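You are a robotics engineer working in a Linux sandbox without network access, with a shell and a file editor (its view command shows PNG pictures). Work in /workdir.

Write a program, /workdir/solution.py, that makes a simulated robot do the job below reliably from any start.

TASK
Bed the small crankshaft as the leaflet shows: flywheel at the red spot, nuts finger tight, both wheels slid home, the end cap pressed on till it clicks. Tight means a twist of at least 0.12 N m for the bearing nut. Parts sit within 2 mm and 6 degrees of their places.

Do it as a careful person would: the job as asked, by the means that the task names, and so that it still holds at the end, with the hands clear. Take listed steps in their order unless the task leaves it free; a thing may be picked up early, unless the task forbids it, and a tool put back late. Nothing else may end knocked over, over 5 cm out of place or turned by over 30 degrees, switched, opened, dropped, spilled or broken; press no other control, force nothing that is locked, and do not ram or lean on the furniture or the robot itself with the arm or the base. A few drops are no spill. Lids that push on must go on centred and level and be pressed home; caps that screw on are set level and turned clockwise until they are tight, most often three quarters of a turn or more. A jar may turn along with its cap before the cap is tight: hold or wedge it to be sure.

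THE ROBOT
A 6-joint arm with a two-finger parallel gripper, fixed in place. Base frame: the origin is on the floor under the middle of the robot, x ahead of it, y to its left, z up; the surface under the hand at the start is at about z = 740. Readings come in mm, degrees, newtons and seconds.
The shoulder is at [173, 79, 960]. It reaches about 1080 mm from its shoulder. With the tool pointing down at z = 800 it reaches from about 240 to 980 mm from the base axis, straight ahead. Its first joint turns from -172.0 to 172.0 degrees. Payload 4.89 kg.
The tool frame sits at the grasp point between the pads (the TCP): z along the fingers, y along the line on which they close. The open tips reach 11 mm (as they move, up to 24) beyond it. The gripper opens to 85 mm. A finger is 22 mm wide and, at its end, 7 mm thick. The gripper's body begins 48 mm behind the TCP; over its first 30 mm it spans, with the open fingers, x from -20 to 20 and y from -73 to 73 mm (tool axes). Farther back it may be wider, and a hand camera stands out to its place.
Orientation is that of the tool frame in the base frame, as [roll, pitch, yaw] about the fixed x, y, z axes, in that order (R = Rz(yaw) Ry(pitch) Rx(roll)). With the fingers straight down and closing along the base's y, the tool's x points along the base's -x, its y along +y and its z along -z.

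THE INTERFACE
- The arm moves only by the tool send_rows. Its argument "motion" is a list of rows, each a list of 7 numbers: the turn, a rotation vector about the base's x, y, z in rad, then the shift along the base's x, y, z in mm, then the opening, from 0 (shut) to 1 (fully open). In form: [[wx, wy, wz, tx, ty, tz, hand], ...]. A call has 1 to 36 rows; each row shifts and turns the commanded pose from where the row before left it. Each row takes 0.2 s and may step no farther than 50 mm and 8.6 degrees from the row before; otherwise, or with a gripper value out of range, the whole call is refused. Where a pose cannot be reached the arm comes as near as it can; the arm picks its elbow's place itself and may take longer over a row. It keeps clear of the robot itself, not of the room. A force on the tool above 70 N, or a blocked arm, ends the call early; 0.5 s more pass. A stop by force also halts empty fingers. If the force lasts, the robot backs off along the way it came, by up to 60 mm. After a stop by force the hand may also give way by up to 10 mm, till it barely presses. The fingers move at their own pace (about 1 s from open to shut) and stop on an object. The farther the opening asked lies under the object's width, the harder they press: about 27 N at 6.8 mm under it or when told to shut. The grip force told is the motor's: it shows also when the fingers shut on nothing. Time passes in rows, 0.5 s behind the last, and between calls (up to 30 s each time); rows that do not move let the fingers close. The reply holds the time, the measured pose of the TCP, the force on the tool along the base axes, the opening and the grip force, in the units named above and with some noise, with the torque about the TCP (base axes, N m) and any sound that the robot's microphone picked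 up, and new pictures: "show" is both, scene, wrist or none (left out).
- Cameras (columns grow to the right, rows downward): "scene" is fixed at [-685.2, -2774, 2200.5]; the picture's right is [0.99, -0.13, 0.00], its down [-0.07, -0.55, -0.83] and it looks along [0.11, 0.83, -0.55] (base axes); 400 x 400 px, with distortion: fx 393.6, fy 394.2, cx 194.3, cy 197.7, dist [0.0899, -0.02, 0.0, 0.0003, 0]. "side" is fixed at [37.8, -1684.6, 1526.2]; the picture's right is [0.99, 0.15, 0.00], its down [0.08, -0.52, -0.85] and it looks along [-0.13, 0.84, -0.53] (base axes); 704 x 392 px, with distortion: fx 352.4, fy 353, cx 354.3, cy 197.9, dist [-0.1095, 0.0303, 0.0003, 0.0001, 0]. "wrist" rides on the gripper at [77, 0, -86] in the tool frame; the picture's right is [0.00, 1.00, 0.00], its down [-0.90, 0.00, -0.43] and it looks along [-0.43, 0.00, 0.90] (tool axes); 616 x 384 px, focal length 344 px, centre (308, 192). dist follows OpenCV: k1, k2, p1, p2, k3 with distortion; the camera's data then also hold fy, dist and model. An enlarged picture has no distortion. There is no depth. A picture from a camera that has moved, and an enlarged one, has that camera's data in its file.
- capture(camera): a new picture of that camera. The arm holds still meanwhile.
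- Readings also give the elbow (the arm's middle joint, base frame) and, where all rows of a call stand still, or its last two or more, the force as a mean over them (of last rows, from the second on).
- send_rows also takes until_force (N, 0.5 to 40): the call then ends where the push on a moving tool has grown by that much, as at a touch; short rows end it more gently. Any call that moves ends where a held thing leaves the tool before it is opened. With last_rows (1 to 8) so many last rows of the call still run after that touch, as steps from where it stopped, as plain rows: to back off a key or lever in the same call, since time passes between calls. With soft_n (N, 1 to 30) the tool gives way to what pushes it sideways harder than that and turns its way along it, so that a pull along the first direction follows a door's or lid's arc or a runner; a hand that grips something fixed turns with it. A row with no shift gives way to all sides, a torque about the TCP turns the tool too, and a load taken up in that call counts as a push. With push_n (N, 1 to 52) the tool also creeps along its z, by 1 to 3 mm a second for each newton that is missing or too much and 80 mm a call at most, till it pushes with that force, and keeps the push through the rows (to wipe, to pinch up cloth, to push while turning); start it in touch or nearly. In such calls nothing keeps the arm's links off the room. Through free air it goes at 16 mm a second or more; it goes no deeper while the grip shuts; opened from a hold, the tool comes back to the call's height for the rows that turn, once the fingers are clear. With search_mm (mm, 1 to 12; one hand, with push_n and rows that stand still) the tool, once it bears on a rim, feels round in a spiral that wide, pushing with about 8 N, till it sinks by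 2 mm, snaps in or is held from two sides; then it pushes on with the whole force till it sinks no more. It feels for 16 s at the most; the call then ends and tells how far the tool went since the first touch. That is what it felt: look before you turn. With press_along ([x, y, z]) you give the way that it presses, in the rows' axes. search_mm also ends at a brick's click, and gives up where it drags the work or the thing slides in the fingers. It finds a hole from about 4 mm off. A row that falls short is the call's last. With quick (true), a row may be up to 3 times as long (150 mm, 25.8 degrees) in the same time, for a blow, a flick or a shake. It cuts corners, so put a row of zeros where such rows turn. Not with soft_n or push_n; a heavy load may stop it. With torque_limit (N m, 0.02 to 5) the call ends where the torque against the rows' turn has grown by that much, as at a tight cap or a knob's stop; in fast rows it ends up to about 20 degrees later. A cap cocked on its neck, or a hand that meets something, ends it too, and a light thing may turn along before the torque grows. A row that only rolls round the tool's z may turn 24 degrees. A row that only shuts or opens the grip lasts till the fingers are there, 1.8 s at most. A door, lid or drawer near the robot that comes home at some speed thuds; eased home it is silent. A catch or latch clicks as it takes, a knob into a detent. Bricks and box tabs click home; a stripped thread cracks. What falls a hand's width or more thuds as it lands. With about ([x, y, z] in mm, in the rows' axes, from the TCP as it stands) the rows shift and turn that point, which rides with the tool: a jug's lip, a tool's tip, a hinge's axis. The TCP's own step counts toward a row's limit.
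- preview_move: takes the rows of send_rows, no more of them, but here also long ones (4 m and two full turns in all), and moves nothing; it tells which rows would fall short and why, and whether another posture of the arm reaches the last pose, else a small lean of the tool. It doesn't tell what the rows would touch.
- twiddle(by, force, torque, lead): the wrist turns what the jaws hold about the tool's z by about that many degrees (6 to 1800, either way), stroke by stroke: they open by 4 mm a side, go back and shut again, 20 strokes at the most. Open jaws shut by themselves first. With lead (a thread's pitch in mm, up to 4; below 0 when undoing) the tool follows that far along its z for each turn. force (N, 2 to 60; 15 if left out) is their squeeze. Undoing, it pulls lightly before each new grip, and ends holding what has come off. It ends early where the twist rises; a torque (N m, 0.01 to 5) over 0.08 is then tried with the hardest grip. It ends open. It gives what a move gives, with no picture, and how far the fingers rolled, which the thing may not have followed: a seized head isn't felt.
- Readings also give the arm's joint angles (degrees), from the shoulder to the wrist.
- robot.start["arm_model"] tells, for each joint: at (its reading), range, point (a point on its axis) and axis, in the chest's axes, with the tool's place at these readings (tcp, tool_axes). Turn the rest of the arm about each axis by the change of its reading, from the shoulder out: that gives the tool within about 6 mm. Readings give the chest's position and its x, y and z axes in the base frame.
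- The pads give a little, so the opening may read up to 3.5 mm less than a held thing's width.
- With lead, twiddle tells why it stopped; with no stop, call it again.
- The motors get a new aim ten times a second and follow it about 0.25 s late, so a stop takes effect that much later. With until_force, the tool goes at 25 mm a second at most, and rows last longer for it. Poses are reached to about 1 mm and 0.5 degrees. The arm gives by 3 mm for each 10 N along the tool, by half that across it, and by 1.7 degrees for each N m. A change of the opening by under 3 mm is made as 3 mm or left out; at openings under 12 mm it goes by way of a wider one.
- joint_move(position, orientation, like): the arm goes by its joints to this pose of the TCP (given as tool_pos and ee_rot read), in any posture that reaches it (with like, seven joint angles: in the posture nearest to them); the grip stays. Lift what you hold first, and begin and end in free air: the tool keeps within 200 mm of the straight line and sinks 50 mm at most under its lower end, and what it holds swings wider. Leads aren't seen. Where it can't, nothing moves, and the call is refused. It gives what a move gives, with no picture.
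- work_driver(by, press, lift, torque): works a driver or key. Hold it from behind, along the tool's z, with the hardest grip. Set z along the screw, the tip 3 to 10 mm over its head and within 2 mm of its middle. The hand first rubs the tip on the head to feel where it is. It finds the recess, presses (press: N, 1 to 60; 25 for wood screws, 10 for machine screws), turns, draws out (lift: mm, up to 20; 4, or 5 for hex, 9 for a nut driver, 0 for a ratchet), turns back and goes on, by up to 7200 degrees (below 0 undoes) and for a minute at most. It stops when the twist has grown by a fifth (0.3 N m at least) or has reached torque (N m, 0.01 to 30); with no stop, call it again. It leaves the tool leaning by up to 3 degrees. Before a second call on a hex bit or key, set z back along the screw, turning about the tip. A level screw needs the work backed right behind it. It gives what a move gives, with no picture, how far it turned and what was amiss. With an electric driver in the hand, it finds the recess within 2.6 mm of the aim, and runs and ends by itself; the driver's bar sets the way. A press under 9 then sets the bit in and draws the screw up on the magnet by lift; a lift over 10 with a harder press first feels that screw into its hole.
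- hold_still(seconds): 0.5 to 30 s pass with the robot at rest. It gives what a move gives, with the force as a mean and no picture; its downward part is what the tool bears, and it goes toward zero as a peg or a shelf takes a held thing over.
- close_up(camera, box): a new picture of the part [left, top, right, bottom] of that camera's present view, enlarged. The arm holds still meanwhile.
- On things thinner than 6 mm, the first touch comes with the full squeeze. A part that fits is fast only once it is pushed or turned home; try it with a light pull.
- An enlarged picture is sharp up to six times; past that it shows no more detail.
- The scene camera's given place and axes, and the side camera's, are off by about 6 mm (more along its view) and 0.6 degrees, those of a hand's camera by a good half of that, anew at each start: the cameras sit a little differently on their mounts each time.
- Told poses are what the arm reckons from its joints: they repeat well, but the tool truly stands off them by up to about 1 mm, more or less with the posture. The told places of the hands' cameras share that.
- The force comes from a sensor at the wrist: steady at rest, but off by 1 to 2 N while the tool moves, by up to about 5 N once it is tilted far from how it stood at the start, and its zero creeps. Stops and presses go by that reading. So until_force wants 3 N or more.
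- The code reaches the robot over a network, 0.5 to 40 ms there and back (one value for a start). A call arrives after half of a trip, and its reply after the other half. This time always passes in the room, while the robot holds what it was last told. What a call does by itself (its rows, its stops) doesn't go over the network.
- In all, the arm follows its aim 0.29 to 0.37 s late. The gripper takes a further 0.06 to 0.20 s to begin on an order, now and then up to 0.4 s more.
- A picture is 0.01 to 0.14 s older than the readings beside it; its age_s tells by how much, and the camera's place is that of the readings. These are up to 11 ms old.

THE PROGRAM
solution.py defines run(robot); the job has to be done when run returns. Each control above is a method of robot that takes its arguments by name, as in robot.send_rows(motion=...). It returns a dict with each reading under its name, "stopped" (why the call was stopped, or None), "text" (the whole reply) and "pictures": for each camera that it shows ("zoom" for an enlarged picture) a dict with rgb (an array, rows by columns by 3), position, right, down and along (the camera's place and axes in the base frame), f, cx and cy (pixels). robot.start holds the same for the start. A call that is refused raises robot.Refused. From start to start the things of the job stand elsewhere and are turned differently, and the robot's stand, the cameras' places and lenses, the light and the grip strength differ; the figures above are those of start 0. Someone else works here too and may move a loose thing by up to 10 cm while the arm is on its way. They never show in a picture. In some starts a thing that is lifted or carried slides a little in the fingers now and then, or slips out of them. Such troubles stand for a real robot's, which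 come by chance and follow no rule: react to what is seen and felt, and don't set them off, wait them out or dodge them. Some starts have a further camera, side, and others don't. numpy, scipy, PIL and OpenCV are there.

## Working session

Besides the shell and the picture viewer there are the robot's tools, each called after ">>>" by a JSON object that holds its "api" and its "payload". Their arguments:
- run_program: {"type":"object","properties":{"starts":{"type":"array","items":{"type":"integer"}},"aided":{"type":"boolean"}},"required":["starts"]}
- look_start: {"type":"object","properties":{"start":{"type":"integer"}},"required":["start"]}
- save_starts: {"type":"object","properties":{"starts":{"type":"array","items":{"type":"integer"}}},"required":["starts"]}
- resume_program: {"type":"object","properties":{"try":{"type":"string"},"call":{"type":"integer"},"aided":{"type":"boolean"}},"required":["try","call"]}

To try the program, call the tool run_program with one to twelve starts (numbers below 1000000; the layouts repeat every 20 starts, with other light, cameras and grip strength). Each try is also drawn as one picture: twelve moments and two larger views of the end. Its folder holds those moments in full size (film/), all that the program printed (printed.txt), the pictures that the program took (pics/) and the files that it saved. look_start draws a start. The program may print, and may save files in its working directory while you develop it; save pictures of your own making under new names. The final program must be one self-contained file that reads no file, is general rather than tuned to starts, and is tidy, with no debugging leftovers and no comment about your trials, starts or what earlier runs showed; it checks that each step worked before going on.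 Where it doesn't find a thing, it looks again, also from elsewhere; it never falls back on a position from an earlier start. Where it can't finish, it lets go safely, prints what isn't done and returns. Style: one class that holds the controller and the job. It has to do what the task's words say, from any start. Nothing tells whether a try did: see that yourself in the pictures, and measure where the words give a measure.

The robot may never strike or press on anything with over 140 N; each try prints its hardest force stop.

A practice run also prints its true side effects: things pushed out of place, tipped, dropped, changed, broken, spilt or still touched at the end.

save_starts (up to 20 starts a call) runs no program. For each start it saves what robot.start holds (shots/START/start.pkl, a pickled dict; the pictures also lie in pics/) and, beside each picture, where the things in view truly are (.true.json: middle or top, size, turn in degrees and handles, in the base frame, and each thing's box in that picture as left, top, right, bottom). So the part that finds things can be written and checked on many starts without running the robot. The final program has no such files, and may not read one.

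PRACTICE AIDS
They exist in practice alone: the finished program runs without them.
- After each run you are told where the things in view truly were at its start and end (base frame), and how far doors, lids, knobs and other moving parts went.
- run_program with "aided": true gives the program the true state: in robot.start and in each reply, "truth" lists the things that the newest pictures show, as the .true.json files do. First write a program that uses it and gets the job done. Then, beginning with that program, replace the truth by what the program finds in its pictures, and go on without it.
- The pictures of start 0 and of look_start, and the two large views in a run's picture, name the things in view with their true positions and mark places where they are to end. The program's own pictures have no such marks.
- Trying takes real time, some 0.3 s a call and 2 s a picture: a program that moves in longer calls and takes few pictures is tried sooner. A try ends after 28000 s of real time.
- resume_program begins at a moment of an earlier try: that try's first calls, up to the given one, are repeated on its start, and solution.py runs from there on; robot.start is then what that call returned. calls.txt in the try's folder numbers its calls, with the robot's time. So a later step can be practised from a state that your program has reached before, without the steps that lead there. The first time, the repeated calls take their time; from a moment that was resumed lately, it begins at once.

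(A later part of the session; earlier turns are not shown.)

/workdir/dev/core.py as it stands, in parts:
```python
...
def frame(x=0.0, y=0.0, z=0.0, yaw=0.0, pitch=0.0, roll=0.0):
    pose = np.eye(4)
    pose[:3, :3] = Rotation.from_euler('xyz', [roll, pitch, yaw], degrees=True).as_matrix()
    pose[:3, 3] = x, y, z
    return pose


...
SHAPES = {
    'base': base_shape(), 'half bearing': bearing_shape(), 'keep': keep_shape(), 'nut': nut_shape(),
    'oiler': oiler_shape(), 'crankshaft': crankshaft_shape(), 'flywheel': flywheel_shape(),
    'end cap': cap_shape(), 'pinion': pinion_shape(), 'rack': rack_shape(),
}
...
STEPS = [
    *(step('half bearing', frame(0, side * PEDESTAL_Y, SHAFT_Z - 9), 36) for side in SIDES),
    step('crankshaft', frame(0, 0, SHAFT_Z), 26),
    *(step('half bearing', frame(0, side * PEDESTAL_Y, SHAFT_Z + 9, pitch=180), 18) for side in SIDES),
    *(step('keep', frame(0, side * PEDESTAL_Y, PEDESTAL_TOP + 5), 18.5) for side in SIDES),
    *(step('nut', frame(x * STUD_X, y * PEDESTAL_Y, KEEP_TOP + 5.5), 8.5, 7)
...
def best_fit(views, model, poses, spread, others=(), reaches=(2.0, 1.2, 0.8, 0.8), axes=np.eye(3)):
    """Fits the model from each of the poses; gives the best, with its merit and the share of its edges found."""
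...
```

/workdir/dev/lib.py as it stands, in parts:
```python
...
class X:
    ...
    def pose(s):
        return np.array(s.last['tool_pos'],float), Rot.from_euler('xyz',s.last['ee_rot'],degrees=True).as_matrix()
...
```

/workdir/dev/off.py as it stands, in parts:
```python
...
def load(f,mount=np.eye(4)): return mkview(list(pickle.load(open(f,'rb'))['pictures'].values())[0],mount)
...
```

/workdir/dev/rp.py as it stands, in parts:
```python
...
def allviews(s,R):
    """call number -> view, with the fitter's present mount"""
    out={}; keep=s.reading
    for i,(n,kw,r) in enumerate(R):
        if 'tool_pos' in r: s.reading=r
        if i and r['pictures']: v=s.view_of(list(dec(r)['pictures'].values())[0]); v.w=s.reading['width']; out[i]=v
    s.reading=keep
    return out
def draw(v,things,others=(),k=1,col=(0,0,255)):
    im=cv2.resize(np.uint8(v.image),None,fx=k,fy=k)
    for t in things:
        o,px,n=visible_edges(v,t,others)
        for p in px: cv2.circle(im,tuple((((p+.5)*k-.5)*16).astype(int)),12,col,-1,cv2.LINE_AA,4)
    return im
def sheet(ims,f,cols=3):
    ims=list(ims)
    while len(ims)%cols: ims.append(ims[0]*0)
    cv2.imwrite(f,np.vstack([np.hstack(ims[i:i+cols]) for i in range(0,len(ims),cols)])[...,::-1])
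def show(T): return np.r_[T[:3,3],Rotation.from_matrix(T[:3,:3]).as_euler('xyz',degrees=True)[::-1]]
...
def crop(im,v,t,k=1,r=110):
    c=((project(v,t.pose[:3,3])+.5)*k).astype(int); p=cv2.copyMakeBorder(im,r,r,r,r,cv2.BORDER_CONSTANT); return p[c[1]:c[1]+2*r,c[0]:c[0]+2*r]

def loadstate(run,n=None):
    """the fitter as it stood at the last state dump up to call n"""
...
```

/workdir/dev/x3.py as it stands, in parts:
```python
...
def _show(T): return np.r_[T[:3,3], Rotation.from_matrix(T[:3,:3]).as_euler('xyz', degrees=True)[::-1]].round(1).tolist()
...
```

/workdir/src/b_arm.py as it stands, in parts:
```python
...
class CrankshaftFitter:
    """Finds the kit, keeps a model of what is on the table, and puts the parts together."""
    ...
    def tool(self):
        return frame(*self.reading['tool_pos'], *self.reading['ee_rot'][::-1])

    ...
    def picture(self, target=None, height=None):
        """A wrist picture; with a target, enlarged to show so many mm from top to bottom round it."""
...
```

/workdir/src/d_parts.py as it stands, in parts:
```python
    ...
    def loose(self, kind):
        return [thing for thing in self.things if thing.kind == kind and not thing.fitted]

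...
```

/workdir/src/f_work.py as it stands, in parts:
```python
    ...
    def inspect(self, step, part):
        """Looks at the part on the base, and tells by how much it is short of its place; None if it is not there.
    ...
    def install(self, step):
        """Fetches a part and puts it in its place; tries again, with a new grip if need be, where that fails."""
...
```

View /workdir/dev/a.png

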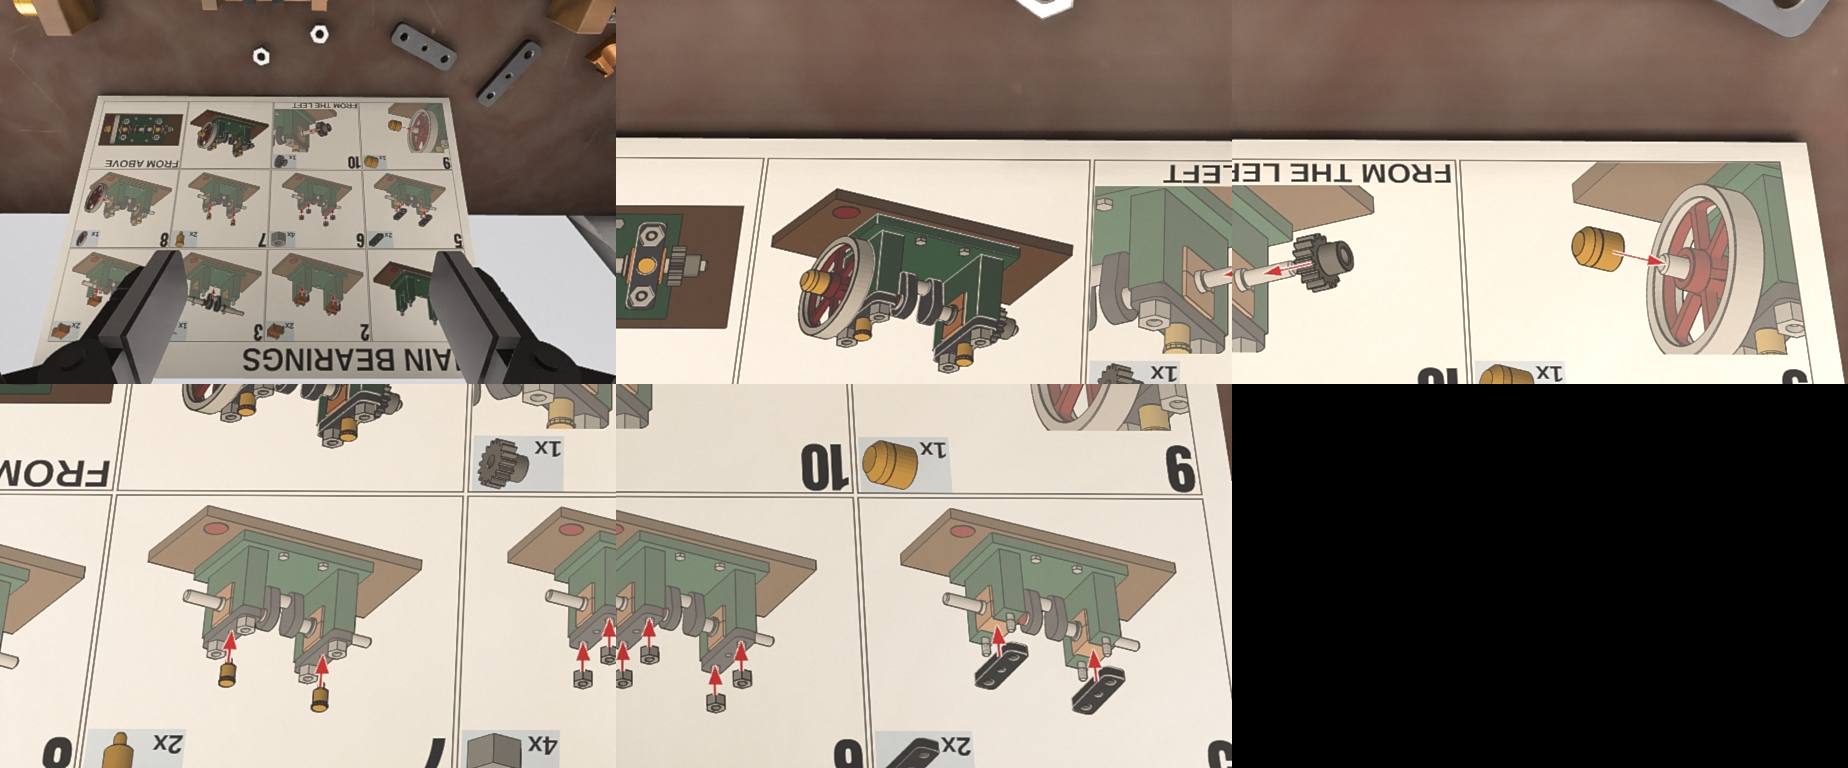

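```bash
cd /workdir && python - <<'E'
import glob,os
from PIL import Image, ImageDraw
fs=sorted(glob.glob('runs/004_start1/pics/*_zoom.png'))
W=Image.new('RGB',(1848,4*384))
for k,f in enumerate(fs[:12]):
    im=Image.open(f).convert('RGB'); ImageDraw.Draw(im).text((3,3),os.path.basename(f),fill=(255,0,0)); W.paste(im.resize((616,384)),(k%3*616,k//3*384))
W.save('dev/a.png')
E
```

```text
(no output)
```

View /workdir/dev/a.png

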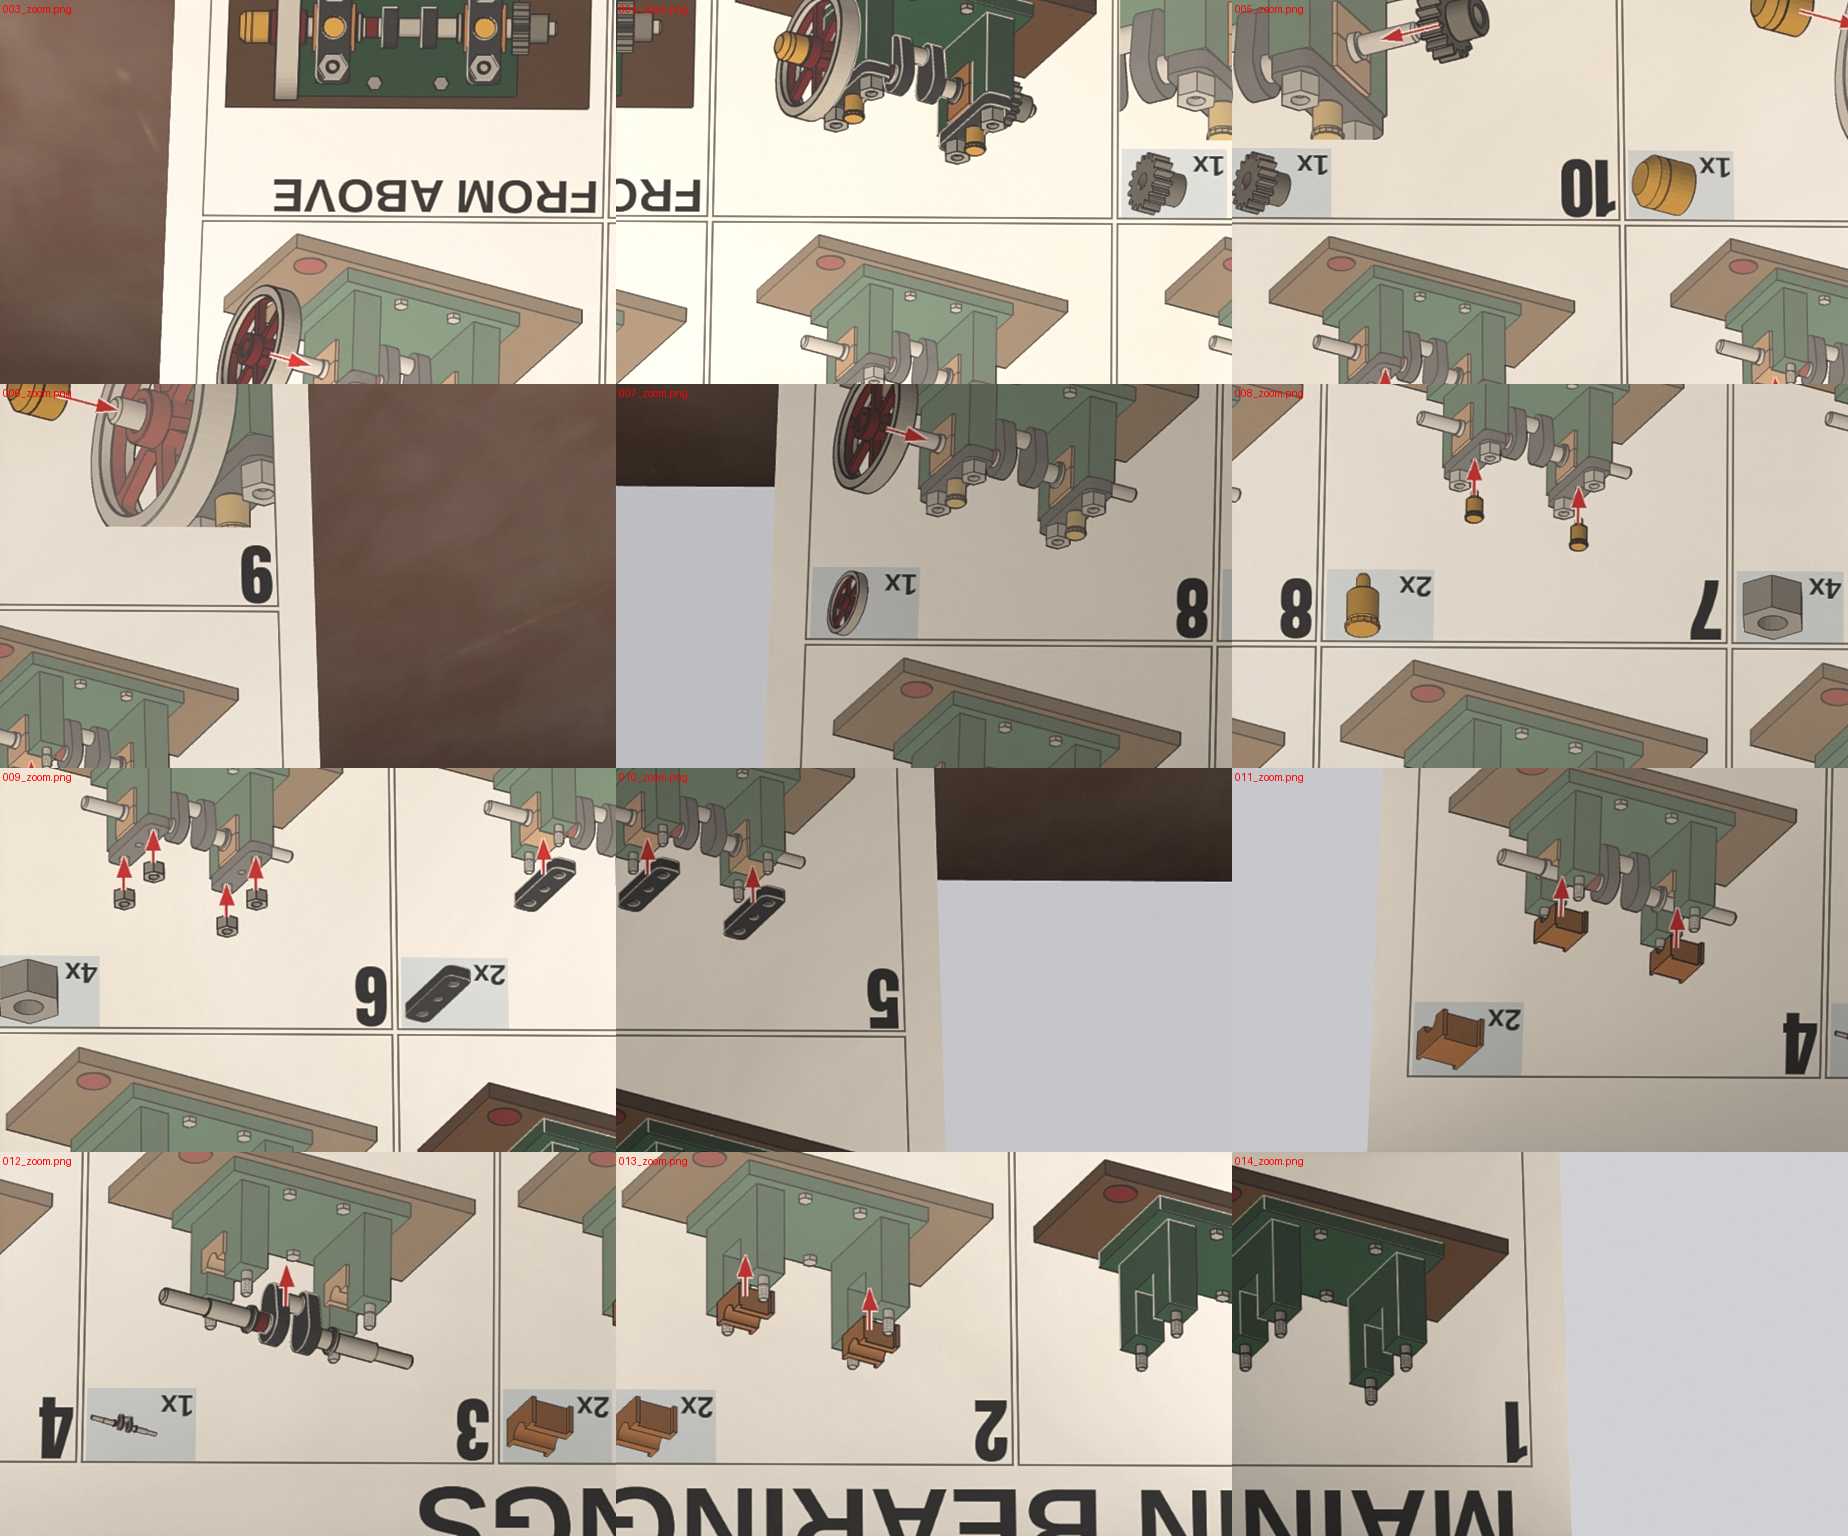

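```bash
cd /workdir && python - <<'E'
from PIL import Image
import numpy as np
im=Image.open('runs/004_start1/pics/003_zoom.png').convert('RGB')
im.crop((225,0,585,110)).resize((1800,550),Image.LANCZOS).save('dev/a.png')
a=np.asarray(im).astype(float).mean(2)
for x in (305,372,376,388,402,408,414,430,444,448,546,550):
    print(x,' '.join('%3d'%v for v in a[0:56:2,x]))
E
```

```text
305  71  72  71  71  73  60  66  66  67  66  66  64  65  62  61  60  60  59  60  59  58  57  65  73  72  72  72  71
372  71  71  71  70  70  72  71  71  66  71  78  78  77  78  77  77  78  76  70  61  71  71  72  71  71  71  71  72
376  72  71  70  70  71  69  71  72  67  70  76  77  75  75  74  75  73  71  67  60  73  72  69  72  70  71  72  70
388  72  71  69 115 106  67  69  69  69  69  69  70  70  69  70  69  70  71  69  71  70  68  67  64  58  72  70  71
402  70  72  71  70  70  70  71  71  70  72 165 171 170 170 169 169 170 155 110  66  70  71  71  70  70  70  70  70
408  72  71  71  69  70  71  70  70  73  70 164 170 170 171 170 168 167 157 112  67  71  71  70  69  71  70  71  70
414  72  71  70  71  70  71  71  71  71  71 164 170 169 170 170 170 170 158 115  65  70  71  71  71  71  70  70  70
430  71  71  70 101 121  64  68  70  69  69  71  71  71  70  69  70  69  70  68  69  69  67  67  65  58  72  71  71
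444  71  71  71  72  71  70  71  71  71  97 172 175 176 176 176 178 177 170 153  61  71  70  71  69  71  72  72  70
448  70  71  71  71  69  70  70  70  71  96 173 176 176 177 177 176 176 172 154  61  73  71  70  70  72  71  69  72
546  77  77  75  76  76  76  79  63 113 123 122 121 122 122 121 118 115 114 114 108  98  76  70  76  76  74  75  75
550  76  77  75  75  76  74  76  74  75  75  69 132 178 177 180 181 183 153  58  79  77  76  76  76  74  75  76  75
```

View /workdir/dev/a.png

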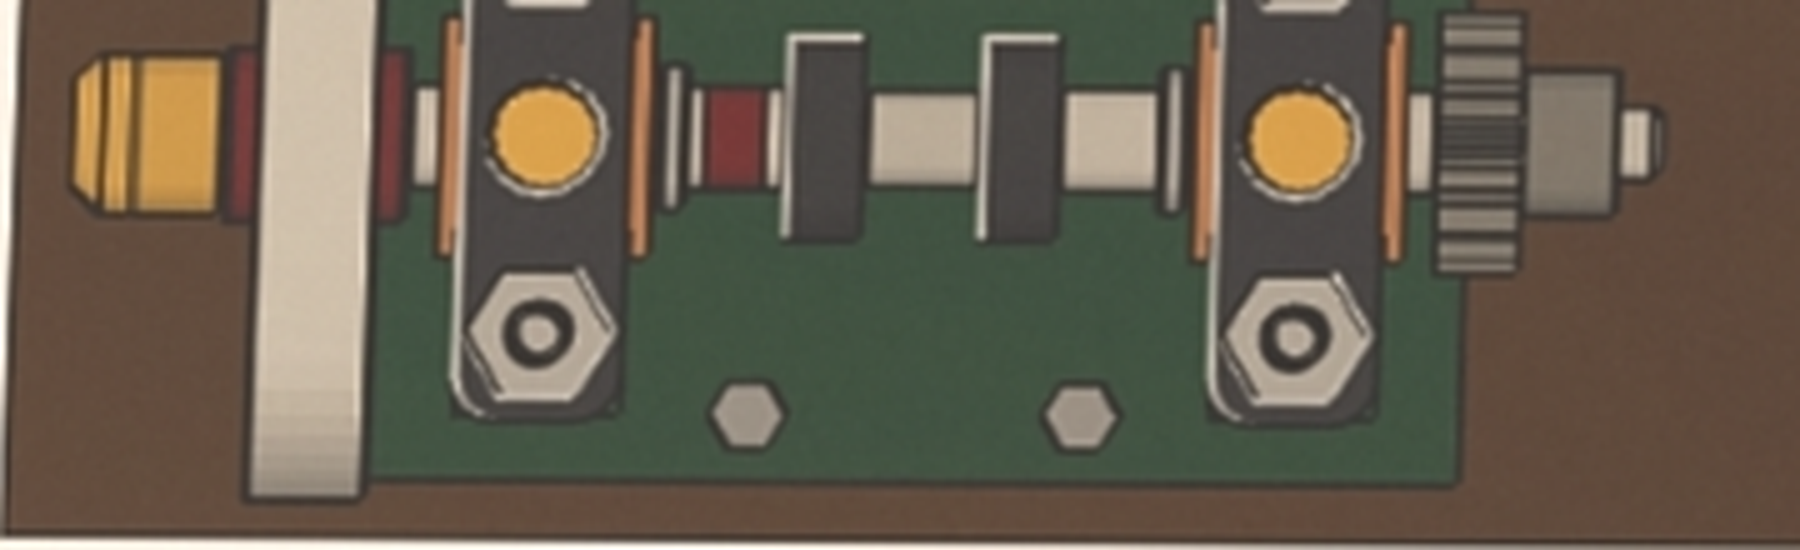

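```bash
cd /workdir && cat dev/rp.py dev/x3.py dev/x40.py dev/build.sh dev/pics.py dev/calls.py; grep -n -i "crank" runs/031_start141/log.txt; sed -n '/== plan crank/,/== plan half/p' runs/031_start141/log.txt | head -30; ls runs/031_start141
```

```text
import sys,pickle,time,glob,os
_src=''.join(open(f).read() for f in sorted(glob.glob('/workdir/src/[a-z]_*.py')))
_f=f'/tmp/core_{os.getpid()}.py'; open(_f,'w').write(_src); exec(compile(_src,_f,'exec'))
np.set_printoptions(precision=2,suppress=True,linewidth=170)
def recs(run):
    out=[]
    with open(glob.glob(f'/workdir/runs/*{run}/rec.pkl')[-1] if '/' not in run else run,'rb') as f:
        while True:
            try: out.append(pickle.load(f))
            except EOFError: return out
def dec(r):
    r=dict(r); r['pictures']={k:{**p,'rgb':cv2.imdecode(np.frombuffer(p['rgb'],np.uint8),1)} for k,p in r['pictures'].items()}; return r
class Fake:
    Refused=KeyError
    def __init__(s,run): s.R=recs(run); s.start=dec(s.R[0][2]); s.i=0
    def __getattr__(s,name):
        def call(**kw):
            s.i+=1
            if s.i>=len(s.R): raise EOFError('end of record')
            assert s.R[s.i][0]==name,(s.i,name,s.R[s.i][0]); return dec(s.R[s.i][2])
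        return call
def allviews(s,R):
    """call number -> view, with the fitter's present mount"""
    out={}; keep=s.reading
    for i,(n,kw,r) in enumerate(R):
        if 'tool_pos' in r: s.reading=r
        if i and r['pictures']: v=s.view_of(list(dec(r)['pictures'].values())[0]); v.w=s.reading['width']; out[i]=v
    s.reading=keep
    return out
def draw(v,things,others=(),k=1,col=(0,0,255)):
    im=cv2.resize(np.uint8(v.image),None,fx=k,fy=k)
    for t in things:
        o,px,n=visible_edges(v,t,others)
        for p in px: cv2.circle(im,tuple((((p+.5)*k-.5)*16).astype(int)),12,col,-1,cv2.LINE_AA,4)
    return im
def sheet(ims,f,cols=3):
    ims=list(ims)
    while len(ims)%cols: ims.append(ims[0]*0)
    cv2.imwrite(f,np.vstack([np.hstack(ims[i:i+cols]) for i in range(0,len(ims),cols)])[...,::-1])
def show(T): return np.r_[T[:3,3],Rotation.from_matrix(T[:3,:3]).as_euler('xyz',degrees=True)[::-1]]
RUNS=[os.path.basename(f) for f in sorted(glob.glob('/workdir/runs/01[456]_*'),key=lambda f:int(f.split('start')[1])%20)]
def loadmap(run):
    f=Fake(run); s=CrankshaftFitter(f); s.mount,T=pickle.load(open(f'/workdir/runs/{run}/map.pk','rb'))
    for kind,pose,part,solids in T:
        t=s.add(kind,STANDS[part][0] if kind=='stand' and part else SHAPES[kind] if kind in SHAPES else shape(solids,spacing=3 if kind=='unknown' else 5 if kind=='leaflet' else 12),pose)
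        if kind in STANDS: t.way_off=-pose[:3,:3]@WAYS_ON.get(kind,-Z)
    s.base=s.things[0]; s.table=s.base.pose[2,3]; s.f=f
    s.free_spots=[carry(s.base.pose,(x,y,0)) for x in range(-300,200,24) for y in range(-440,520,24)]
    return s
def nearest_view(V,t):
    return min(V,key=lambda v:norm(project(v,t.pose[:3,3])-np.array(v.image.shape[1::-1])/2))
def crop(im,v,t,k=1,r=110):
    c=((project(v,t.pose[:3,3])+.5)*k).astype(int); p=cv2.copyMakeBorder(im,r,r,r,r,cv2.BORDER_CONSTANT); return p[c[1]:c[1]+2*r,c[0]:c[0]+2*r]

def loadstate(run,n=None):
    """the fitter as it stood at the last state dump up to call n"""
    f=Fake(run); s=CrankshaftFitter(f); d=glob.glob(f'/workdir/runs/*{run}')[-1]
    ns=sorted(int(os.path.basename(p)[5:-3]) for p in glob.glob(d+'/state*.pk')); k=max(x for x in ns if n is None or x<=n)
    s.__dict__.update(pickle.load(open(f'{d}/state{k}.pk','rb'))); s.f=f; f.i=k
    s.reading=next(r for _,_,r in f.R[k::-1] if 'tool_pos' in r)
    for t in s.things:
        if t.kind in SHAPES: t.shape=SHAPES[t.kind]
    return s


_log = open('log.txt', 'w')
import warnings; warnings.simplefilter('ignore')
def _show(T): return np.r_[T[:3,3], Rotation.from_matrix(T[:3,:3]).as_euler('xyz', degrees=True)[::-1]].round(1).tolist()
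def _L(s, *a): print(f"[{s.robot._n}]", *a, file=_log, flush=True)
_SH = []; _bf = best_fit; _fit = fit; _FS = []
def best_fit(*a, **k):
    r = _bf(*a, **k); _SH.append(round(float(r.share), 2)); return r
def fit(*a, **k):
    r = _fit(*a, **k); _FS.append(round(float(r), 2)); return r
def _wrap(name):
    f = getattr(CrankshaftFitter, name)
    def g(s, *a, **k):
        before = s.held.in_hand.copy() if s.held else None
        p0 = a[0].pose.copy() if name == 'still_there' else None
        old = list(s.things); n0 = s.robot._n; h0 = len(_SH); f0 = len(_FS)
        if name == 'install' and a[0] is STEPS[0]: _pk.dump([Bag(**{**vars(v), 'maps': None}) for v in s.first_views], open('first.pk', 'wb'))
        if name in ('install', 'find_again'): _pk.dump({k: v for k, v in s.__dict__.items() if k not in ('robot', 'reading', 'send', 'first_views')}, open(f'state{n0}.pk', 'wb'))
        r = f(s, *a, **k)
        if name in ('base_in', 'calibrate', 'find_upright'): _L(s, 'SH', name, r is not None, sorted(_FS[f0:])[::-1][:3]); return r
        if name in ('still_there', 'inspect', 'see_held', 'play_of_keep'): _L(s, 'SH', name, (a[-1].kind if name in ('still_there', 'inspect') else s.held.kind).replace(' ', '_'), _SH[h0:])
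        B = inv(s.base.pose)
        if name == 'plan': _L(s, '== plan', a[0].kind, r and (_show(B @ r[0].part.pose), 'cost %.1f' % r[0].cost, 'in_hand', _show(r[0].in_hand), r[0].opening), 'ASIDE' if r and r[1] else '', 'DICE' if len(a) > 1 else '')
        elif name == 'still_there': _L(s, name, r, _show(inv(p0) @ a[0].pose))
        elif name == 'see_held': _L(s, name, (s.held.in_hand - before)[:3,3].round(1), turn_between(before, s.held.in_hand).round(1), 'w', s.reading['width'])
        elif name == 'base_in_view': _L(s, name, _show(B @ r)[:4])
        elif name == 'slide_on': _L(s, name, r, 'off', (B[:3,:3] @ (s.tool() - a[1])[:3,3]).round(1), 'F', (B[:3,:3] @ s.reading['ft_force']).round(0), 'calls', s.robot._n - n0, str(s.reading['stopped'])[:50])
        elif name == 'inspect': _L(s, name, r if r is None else 'short %.1f' % r, _show(B @ a[1].pose))
        elif name == 'lose': _L(s, '!! lose', a[0].kind, carry(B, a[1]).round(), 'DROP' if before is not None else 'not held')
        elif name == 'novelties': _L(s, name, [(carry(B, p.mean(0)).round().tolist(), len(p)) for p in r])
        elif name in ('remap', 'map_parts', 'search_space', 'search_table'): _L(s, name, [(t.kind[:4], _show(B @ t.pose)) for t in s.things if not any(t is o for o in old)])
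        elif name == 'install': pass
        elif name == 'play_of_keep': _L(s, name, (B[:3,:3] @ r).round(2))
        elif name == 'offer': _L(s, name, r is not None and _show(B @ r))
        else: _L(s, name, r, str(s.reading['stopped'] or '')[:40], s.heard[-12:], _show(B @ s.tool())[:3])
        return r
    setattr(CrankshaftFitter, name, g)
for _n in 'base_in calibrate find_upright play_of_keep install find_again plan still_there take see_held base_in_view offer slide_on tighten push_home press_cap inspect put_aside set_down map_parts search_space search_table novelties lose'.split():
    if hasattr(CrankshaftFitter, _n): _wrap(_n)


def _report(s):
    t = open('log.txt').read()
    print('drops', t.count('DROP'), 'moved', t.count('not held'), 'plans', t.count('== plan'), 'offerF', t.count('offer False'), 'slideF', t.count('slide_on False'))
    _pk.dump((s.mount, [(t.kind, t.pose, None, t.shape.solids) for t in s.things]), open('map.pk', 'wb'))
    if 'truth' in s.robot.start and s.base:
        s.look_from(s.viewpoint(carry(s.base.pose, (0, 0, 60)), 380, heading(s.base.pose[:2, 3]), k) for k in (20, 35, 5))


def run(robot):
    s = CrankshaftFitter(robot)
    try: s.work()
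    finally: _report(s)
exec(open('/workdir/dev/x3.py').read())
def run(robot):
    s = CrankshaftFitter.__new__(CrankshaftFitter)
    s.__dict__.update(_pk.load(open('/workdir/runs/032_start160/state558.pk', 'rb')))
    s.robot, s.reading = robot, robot.start
    s.first_views = _pk.load(open('/workdir/runs/032_start160/first.pk', 'rb'))
    s.aim = s.tool(); s.astray = carry(s.base.pose, (25, 90, 19))
    s.install(STEPS[12]); print('done')
#!/bin/bash
cd /workdir; cat src/[a-z]_*.py > dev/core.py; cat dev/core.py $1 dev/rec.py > solution.py; python -c "import ast;ast.parse(open('solution.py').read())"
from rp import *
ims=[]
for a in sys.argv[2:]:
    run,ns=a.split(':'); R=recs(run)
    for n in ns.split(','):
        n=next(k for k in range(int(n),0,-1) if R[k][2]['pictures'])
        im=list(dec(R[int(n)][2])['pictures'].values())[0]['rgb'].copy(); im=cv2.resize(im,(616,384)); cv2.putText(im,f'{run} {n}',(5,15),0,.5,(0,255,255)); ims.append(im)
sheet(ims,'/workdir/dev/a.png',int(sys.argv[1]))
from rp import *
R=recs(sys.argv[1])
for i in range(int(sys.argv[2]),int(sys.argv[3])+1):
    n,kw,r=R[i]
    m=np.array(kw['motion']) if 'motion' in kw else None
    print(i,n,'' if m is None else f"{len(m)}r sum{m[:,3:6].sum(0).round(1)} turn{np.degrees(m[:,:3].sum(0)).round()} h{m[-1,6]*85:.0f}",{k:v for k,v in kw.items() if k not in('motion','camera')} or '',*(r.get(k) for k in('tool_pos','ft_force','width','gripper_force','heard','stopped') if r.get(k) is not None))
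33:[114] == plan crankshaft ([120.5, -0.2, 43.8, -0.1, -0.0, -0.0], 'cost 0.3', 'in_hand', [0.0, -0.0, 14.4, 90.0, 0.0, 180.0], 40)  
34:[118] SH still_there crankshaft [0.76]
37:[126] SH see_held crankshaft [0.67, 0.67, 0.62, 0.55, 0.67, 0.72, 0.66]
43:[136] SH inspect crankshaft [0.87, 0.91]
[114] == plan crankshaft ([120.5, -0.2, 43.8, -0.1, -0.0, -0.0], 'cost 0.3', 'in_hand', [0.0, -0.0, 14.4, 90.0, 0.0, 180.0], 40)  
[118] SH still_there crankshaft [0.76]
[118] still_there True [0.2, 1.1, 0.1, 0.2, 0.0, 0.0]
[122] take None   [120.6, 0.8, 94.4]
[126] SH see_held crankshaft [0.67, 0.67, 0.62, 0.55, 0.67, 0.72, 0.66]
[126] see_held [-0.   0.1  0.1] [-0.  -0.   0.1] w 27.6
[127] base_in_view [-0.6, 0.5, 0.5, -0.0]
[127] offer [-0.6, -0.1, 89.5, 90.0, -0.0, -180.0]
[132] slide_on True off [0.2 0.5 0.3] F [ 0.  0. -3.] calls 5 stopped in row 16: the force on the tool changed b
[136] base_in_view [0.2, 0.6, 0.2, -0.0]
[136] SH inspect crankshaft [0.87, 0.91]
[136] inspect short -0.3 [-0.0, 0.0, 74.7, 0.1, 9.1, -0.1]
[136] == plan half bearing ([37.2, 184.0, 8.4, -9.2, -0.0, -180.0], 'cost 0.4', 'in_hand', [-0.0, -0.0, 25.4, 180.0, -0.0, 0.0], 40)  
calls.txt
film
film.png
first.pk
log.txt
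map.pk
pics
printed.txt
rec.pkl
solution.py
state114.pk
state136.pk
state160.pk
state181.pk
state203.pk
state226.pk
state251.pk
state276.pk
state301.pk
state342.pk
state364.pk
state384.pk
state412.pk
state439.pk
state67.pk
state90.pk
```

```bash
cd /workdir && python - <<'E'
import glob,json
for s in range(20):
    seen=None
    for f in glob.glob(f'shots/{s}/pics/*.true.json'):
        for t in json.load(open(f))['things']:
            if 'crank' in t['name']: seen=t
    print(s, seen and {k:v for k,v in seen.items() if k not in('box','name')})
E
```

```text
0 {'centre': [680.0, -143.0, 774.0], 'size': [47.0, 28.0, 202.0], 'yaw': 180.0, 'tilt': 90, 'foot_top_z': [748.0, 799.0]}
1 {'centre': [780.0, -143.0, 774.0], 'size': [47.0, 28.0, 202.0], 'yaw': 180.0, 'tilt': 90, 'foot_top_z': [748.0, 799.0]}
2 None
3 None
4 None
5 None
6 None
7 {'centre': [780.0, -193.0, 774.0], 'size': [47.0, 28.0, 202.0], 'yaw': -180.0, 'tilt': 90, 'foot_top_z': [748.0, 799.0]}
8 None
9 {'centre': [592.0, -511.0, 774.0], 'size': [47.0, 28.0, 202.0], 'yaw': 135.0, 'tilt': 90, 'foot_top_z': [748.0, 799.0]}
10 None
11 {'centre': [730.0, 7.0, 774.0], 'size': [47.0, 28.0, 202.0], 'yaw': 180.0, 'tilt': 90, 'foot_top_z': [748.0, 799.0]}
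12 None
13 {'centre': [730.0, -293.0, 774.0], 'size': [47.0, 28.0, 202.0], 'yaw': 180.0, 'tilt': 90, 'foot_top_z': [748.0, 799.0]}
14 None
15 None
16 {'centre': [730.0, 7.0, 774.0], 'size': [47.0, 28.0, 202.0], 'yaw': -180.0, 'tilt': 90, 'foot_top_z': [748.0, 799.0]}
17 {'centre': [680.0, -93.0, 774.0], 'size': [47.0, 28.0, 202.0], 'yaw': -180.0, 'tilt': 90, 'foot_top_z': [748.0, 799.0]}
18 None
19 None
```

```bash
cd /workdir/dev && cat > t55.py <<'E'
from rp import *
run='031_start141'
s=loadstate(run,114); V=allviews(s,s.f.R); B=s.base.pose
part=s.loose('crankshaft')[0]
ims=[]
def scan(v,pose,others,tag):
    out=[]
    for roll in range(-20,21,5):
        t=best_fit([v],SHAPES['crankshaft'],[pose@frame(pitch=roll)],(1,1,.5,.3,3,.3),others,(1.5,1.2,.8,.8),axes=pose)
        out.append((round(t.share,2),round(show(inv(pose)@t.pose)[4],1),t))
    print(tag,[(a,b) for a,b,_ in out]); t=max(out,key=lambda o:o[0])[2]
    ims.append(draw(v,[t],list(others)+v.hand))
oth=[t for t in s.things if t is not part]
scan(V[118],part.pose@frame(y=1),oth,'cradle')
inh=frame(0,0,14.4,90,0,180)
scan(V[126],V[126].tool@inh,[], 'hand')
scan(V[127],V[127].tool@inh,[], 'hand2')
scan(V[136],B@frame(0,0,75),[s.base],'bed')
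sheet(ims,'a.png',2)
E
python t55.py; python calls.py 031_start141 116 136
```

```text
cradle [(np.float64(0.68), np.float64(-16.8)), (np.float64(0.67), np.float64(-16.3)), (np.float64(0.7), np.float64(-10.3)), (np.float64(0.69), np.float64(-10.1)), (np.float64(0.76), np.float64(7.5)), (np.float64(0.78), np.float64(7.9)), (np.float64(0.79), np.float64(8.2)), (np.float64(0.8), np.float64(8.9)), (np.float64(0.6), np.float64(21.9))]
hand [(np.float64(0.77), np.float64(-22.2)), (np.float64(0.7), np.float64(-15.6)), (np.float64(0.72), np.float64(-12.3)), (np.float64(0.72), np.float64(-5.1)), (np.float64(0.91), np.float64(6.0)), (np.float64(0.89), np.float64(6.5)), (np.float64(0.91), np.float64(7.0)), (np.float64(0.78), np.float64(11.8)), (np.float64(0.8), np.float64(13.0))]
hand2 [(np.float64(0.75), np.float64(-23.7)), (np.float64(0.7), np.float64(-15.5)), (np.float64(0.72), np.float64(-12.7)), (np.float64(0.69), np.float64(-3.5)), (np.float64(0.88), np.float64(5.8)), (np.float64(0.88), np.float64(6.0)), (np.float64(0.89), np.float64(6.2)), (np.float64(0.82), np.float64(11.5)), (np.float64(0.77), np.float64(12.8))]
bed [(np.float64(0.65), np.float64(-19.7)), (np.float64(0.65), np.float64(-10.1)), (np.float64(0.65), np.float64(-9.9)), (np.float64(0.68), np.float64(-4.0)), (np.float64(0.88), np.float64(8.6)), (np.float64(0.9), np.float64(9.0)), (np.float64(0.89), np.float64(9.1)), (np.float64(0.89), np.float64(9.3)), (np.float64(0.78), np.float64(17.7))]
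116 send_rows 5r sum[119.6 -84.6 -11.9] turn[34. -0. -0.] h40  [780.9, -140.8, 893.8] [0.4, -0.1, 0.9] 40.5 0.0
117 send_rows 4r sum[  0.   0. -40.] turn[0. 0. 0.] h40  [780.9, -140.5, 853.8] [0.5, -0.4, 0.2] 40.5 0.0
118 close_up  {'box': [18, 17, 600, 380]}
119 send_rows 3r sum[  0.2   1.1 -22.9] turn[ 0. -0.  0.] h40  [781.2, -140.0, 830.4] [0.4, 0.0, 0.3] 40.5 0.1
120 send_rows 9r sum[ -0.   0. -32.] turn[0. 0. 0.] h40 {'until_force': 8} [781.6, -140.1, 798.1] [0.9, -0.4, 0.1] 40.5 0.1
121 send_rows 1r sum[0. 0. 0.] turn[0. 0. 0.] h0  [781.1, -140.1, 797.8] [-2.0, -0.2, 0.5] 27.6 37.4
122 send_rows 4r sum[-0.  0. 36.] turn[-0. -0. -0.] h0  [781.0, -139.6, 834.4] [0.2, -0.6, -3.4] 27.6 37.4
123 send_rows 3r sum[  0.   0. 100.] turn[-0. -0. -0.] h0  [780.9, -139.6, 934.8] [0.1, -0.5, -3.6] 27.6 37.8
124 send_rows 4r sum[-120.6   -1.4    0. ] turn[-0.  0. -0.] h0  [660.0, -141.5, 934.3] [0.5, -0.3, -3.8] 27.6 37.9
125 send_rows 4r sum[  0.    0.  -63.4] turn[0. 0. 0.] h0  [660.5, -141.8, 871.1] [0.2, -0.5, -3.7] 27.6 38.1
126 close_up  {'box': [0, 0, 616, 384]}
127 close_up  {'box': [62, 55, 558, 364]}
128 send_rows 4r sum[ -0.6   0.5 -12.4] turn[0. 0. 0.] h0  [660.3, -140.7, 858.5] [0.4, -0.5, -2.8] 27.6 37.6
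129 send_rows 3r sum[-0.5  0.3  0. ] turn[0. 0. 0.] h0  [659.5, -141.1, 858.6] [0.5, 0.1, -3.0] 27.6 37.4
130 send_rows 3r sum[ 0.2  0.3 -0. ] turn[0. 0. 0.] h0  [659.5, -141.1, 858.5] [0.5, 0.1, -2.9] 27.6 37.7
131 send_rows 3r sum[0.1 0.2 0. ] turn[0. 0. 0.] h0  [659.9, -139.7, 858.4] [0.9, -0.3, -3.3] 27.6 38.0
132 send_rows 16r sum[ -0.    0.  -33.9] turn[ 0.  0. -0.] h0 {'until_force': 10} [660.0, -139.9, 829.8] [0.4, 0.2, -3.2] 27.6 37.8 stopped in row 16: the force on the tool changed by as much as was asked; the commanded pose now lies on the row's line, as far along as the tool got
133 send_rows 1r sum[0. 0. 0.] turn[0. 0. 0.] h36  [660.1, -139.9, 829.8] [0.5, 0.0, 0.1] 36.3 0.1
134 send_rows 4r sum[ 0.1 -0.1 45. ] turn[-0. -0.  0.] h36  [660.2, -139.9, 874.3] [0.0, 0.1, 0.4] 36.3 0.2
135 send_rows 12r sum[ 7.  -1.4 41.5] turn[-19.  12. -59.] h36  [667.6, -140.5, 916.8] [1.4, -1.7, 0.1] 36.3 0.1
136 close_up  {'box': [141, 24, 477, 233]}
```

View /workdir/dev/a.png

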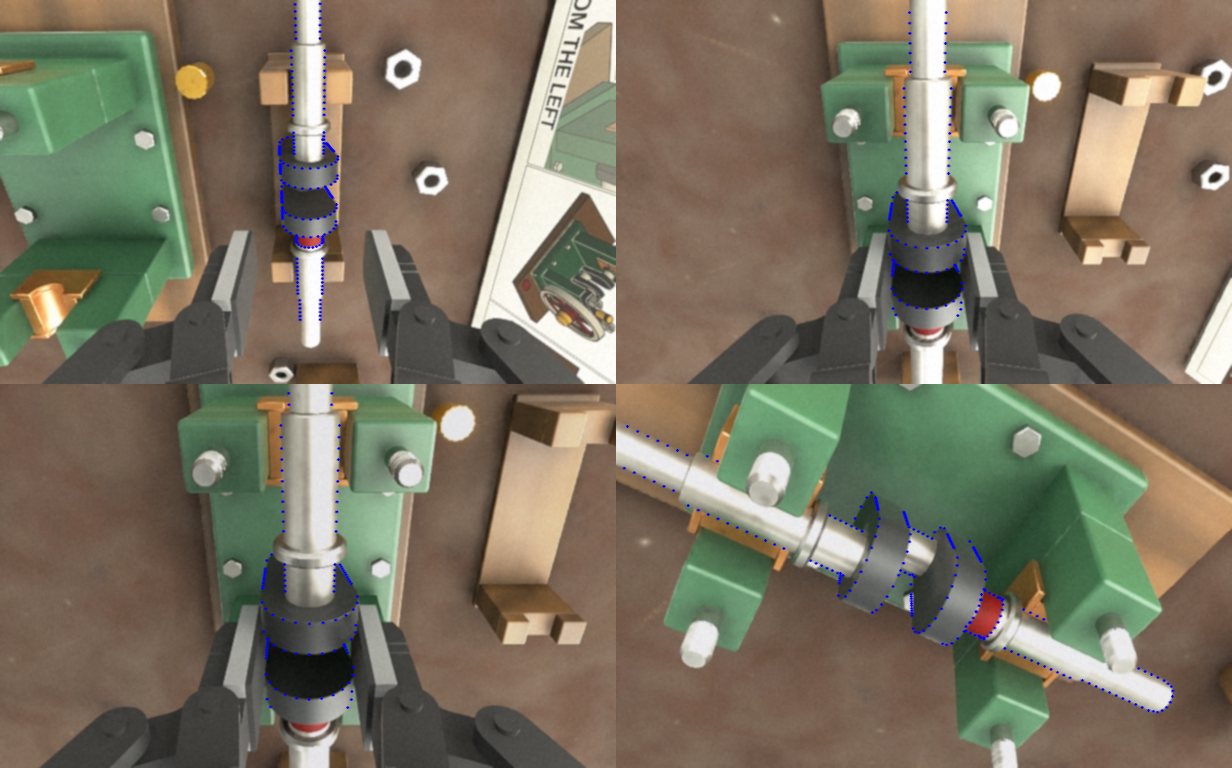

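```bash
cd /workdir && cat > dev/x41.py <<'E'
exec(open('/workdir/dev/x3.py').read())
def run(robot):
    s = CrankshaftFitter.__new__(CrankshaftFitter)
    s.__dict__.update(_pk.load(open('/workdir/runs/031_start141/state114.pk', 'rb')))
    s.robot, s.reading = robot, robot.start
    s.first_views = _pk.load(open('/workdir/runs/031_start141/first.pk', 'rb'))
    s.aim = s.tool()
    B = s.base.pose
    old = s.see_held
    def see_held():
        old()
        part, tool = s.held, s.tool()
        pose = tool @ part.in_hand
        view = s.picture(pose[:3, 3], 110)
        t = best_fit([view], part.shape, [pose @ frame(pitch=r) for r in range(-15, 16, 5)], (.3, .3, .3, .1, 3, .1), (), (1.5, 1.2, .8, .8), pose)
        part.in_hand = inv(tool) @ t.pose
        print('  in hand roll', _show(inv(pose) @ t.pose)[4], round(t.share, 2))
    s.see_held = see_held
    for want in (0, 0, -3, 3, -6, 18, 0):
        st = Bag(**vars(STEPS[2])); st.twins = [frame(pitch=want)]
        s.install(st)
        part = [t for t in s.things if t.kind == 'crankshaft'][0]
        r1 = _show(inv(B) @ part.pose)[4]
        s.reading = robot.hold_still(seconds=10)
        s.inspect(st, part)
        tr = [t for t in robot.capture(camera='wrist').get('truth', []) if 'crank' in t['name']]
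        print('want', want, 'got', r1, _show(inv(B) @ part.pose)[4], tr and (tr[0]['centre'], tr[0]['foot_top_z'], tr[0]['yaw']))
        part.fitted = False
E
bash dev/build.sh dev/x41.py; cat dev/rec.py
```

```text
# ---- development recorder
import pickle as _pk, io as _io, traceback as _tb
class _Rec:
    def __init__(s, robot):
        s._r = robot; s.start = robot.start; s.Refused = robot.Refused; s._f = open('rec.pkl', 'wb'); s._n = 0; s._log = []
        s._dump('start', {}, robot.start)
    def _dump(s, name, kw, r):
        r = dict(r); s._log.append((name, kw, {'truth': r.get('truth', [])}))
        r['pictures'] = {k: {**p, 'rgb': cv2.imencode('.png', p['rgb'])[1].tobytes()} for k, p in (r.get('pictures') or {}).items() if k in ('wrist', 'zoom')}
        _pk.dump((name, kw, r), s._f); s._f.flush()
    def __getattr__(s, name):
        def call(**kw):
            r = getattr(s._r, name)(**kw); s._n += 1; s._dump(name, kw, r); return r
        return call
_run = run
def run(robot):
    try: _run(_Rec(robot))
    except Exception: print('CRASH', _tb.format_exc()[-1500:])
```

>>> {"api": "resume_program", "payload": {"try": "031_start141", "call": 114, "aided": true}}

```text
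start 141: the program ran to its end; ended at 176 s after 0 calls; force stops 0; side effects: none; picture: runs/035_start141/film.png
truly, at the start (base frame, mm): small crankshaft middle [780.0, -143.0, 774.0], turned 180.0 degrees; half bearing middle [850.0, 232.0, 749.0], turned -126.0 degrees; half bearing middle [698.0, 44.0, 749.0], turned -99.0 degrees; bearing keep middle [844.0, 26.0, 745.0], turned 65.0 degrees; wick oiler middle [726.0, -90.0, 754.0], turned -21.0 degrees; half bearing middle [791.0, 252.0, 749.0], turned -85.0 degrees; half bearing middle [559.0, 148.0, 749.0], turned -72.0 degrees; bearing keep middle [873.0, 129.0, 745.0], turned -28.0 degrees; flywheel middle [665.0, -364.0, 801.0], turned 90.0 degrees; road pinion middle [790.0, 185.0, 784.0], turned -90.0 degrees; bearing nut middle [752.0, 71.0, 745.0], turned 150.0 degrees; bearing nut middle [758.0, -319.0, 745.0], turned -62.0 degrees; end cap middle [795.0, -352.0, 784.0], turned 90.0 degrees; double gear middle [640.0, -665.0, 755.0], turned -90.0 degrees
truly, at the end (base frame, mm): small crankshaft middle [780.0, -143.0, 774.0], turned 180.0 degrees; half bearing middle [660.0, -190.0, 806.0], turned -90.0 degrees; half bearing middle [698.0, 44.0, 749.0], turned -99.0 degrees; bearing keep middle [844.0, 26.0, 745.0], turned 65.0 degrees; wick oiler middle [726.0, -90.0, 754.0], turned -21.0 degrees; half bearing middle [660.0, -90.0, 806.0], turned -90.0 degrees; half bearing middle [559.0, 148.0, 749.0], turned -72.0 degrees; bearing keep middle [873.0, 129.0, 745.0], turned -28.0 degrees; flywheel middle [665.0, -364.0, 801.0], turned 90.0 degrees; road pinion middle [790.0, 185.0, 784.0], turned -90.0 degrees; bearing nut middle [830.0, -88.0, 745.0], turned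 86.0 degrees; bearing nut middle [853.0, -151.0, 745.0], turned 52.0 degrees; bearing nut middle [758.0, -319.0, 745.0], turned -62.0 degrees; end cap middle [795.0, -352.0, 784.0], turned 90.0 degrees; leaflet middle [999.0, -140.0, 873.0], turned -90.0 degrees
CRASH Traceback (most recent call last):
  File "solution.py", line 1959, in run
    try: _run(_Rec(robot))
         ~~~~^^^^^^^^^^^^^
  File "solution.py", line 1933, in run
    s.install(st)
    ~~~~~~~~~^^^^
  File "<string>", line 19, in g
AttributeError: Can't get local object 'run.<locals>.see_held'
```

```bash
cd /workdir && python - <<'E'
p='dev/x41.py'; t=open(p).read()
t=t.replace("old = s.see_held\n    def see_held():\n        old()","old = CrankshaftFitter.see_held\n    def see_held(s):\n        old(s)").replace("s.see_held = see_held","CrankshaftFitter.see_held = see_held")
open(p,'w').write(t)
E
bash dev/build.sh dev/x41.py
```

```text
(no output)
```

>>> {"api": "resume_program", "payload": {"try": "031_start141", "call": 114, "aided": true}}

```text
start 141: the program ran to its end; ended at 477 s after 165 calls; force stops 0; side effects: none; picture: runs/036_start141/film.png
truly, at the start (base frame, mm): small crankshaft middle [780.0, -143.0, 774.0], turned 180.0 degrees; half bearing middle [850.0, 232.0, 749.0], turned -126.0 degrees; half bearing middle [698.0, 44.0, 749.0], turned -99.0 degrees; bearing keep middle [844.0, 26.0, 745.0], turned 65.0 degrees; wick oiler middle [726.0, -90.0, 754.0], turned -21.0 degrees; half bearing middle [791.0, 252.0, 749.0], turned -85.0 degrees; half bearing middle [559.0, 148.0, 749.0], turned -72.0 degrees; bearing keep middle [873.0, 129.0, 745.0], turned -28.0 degrees; flywheel middle [665.0, -364.0, 801.0], turned 90.0 degrees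; road pinion middle [790.0, 185.0, 784.0], turned -90.0 degrees; bearing nut middle [752.0, 71.0, 745.0], turned 150.0 degrees; bearing nut middle [758.0, -319.0, 745.0], turned -62.0 degrees; end cap middle [795.0, -352.0, 784.0], turned 90.0 degrees; double gear middle [640.0, -665.0, 755.0], turned -90.0 degrees
truly, at the end (base frame, mm): small crankshaft middle [660.0, -142.0, 805.0], turned 0.0 degrees; half bearing middle [660.0, -190.0, 806.0], turned -90.0 degrees; half bearing middle [698.0, 44.0, 749.0], turned -99.0 degrees; bearing keep middle [844.0, 26.0, 745.0], turned 65.0 degrees; half bearing middle [660.0, -90.0, 806.0], turned -90.0 degrees; half bearing middle [559.0, 148.0, 749.0], turned -72.0 degrees; bearing keep middle [873.0, 129.0, 745.0], turned -28.0 degrees; wick oiler middle [552.0, 23.0, 754.0], turned 114.0 degrees; flywheel middle [665.0, -364.0, 801.0], turned 90.0 degrees; road pinion middle [790.0, 185.0, 784.0], turned -90.0 degrees; end cap middle [795.0, -352.0, 784.0], turned 90.0 degrees; leaflet middle [999.0, -140.0, 873.0], turned -90.0 degrees
  in hand roll 6.0 0.85
want 0 got 4.2 4.6 ([660.0, -143.0, 805.0], [781.0, 829.0], 180.0)
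  in hand roll -1.6 0.94
want 0 got -0.0 -0.0 ([661.0, -142.0, 805.0], [781.0, 829.0], 0.0)
  in hand roll -3.5 0.92
want -3 got -4.0 -3.8 ([661.0, -142.0, 805.0], [781.0, 830.0], 0.0)
  in hand roll -1.1 0.94
want 3 got 4.3 4.3 ([659.0, -142.0, 805.0], [781.0, 829.0], 180.0)
  in hand roll -4.8 0.92
want -6 got -4.7 -4.4 ([661.0, -143.0, 805.0], [780.0, 830.0], 0.0)
  in hand roll -1.8 0.95
want 18 got 33.6 33.4 ([658.0, -142.0, 805.0], [780.0, 831.0], 180.0)
  in hand roll -14.5 0.91
want 0 got 33.9 33.9 ([660.0, -142.0, 805.0], [781.0, 829.0], 0.0)
```

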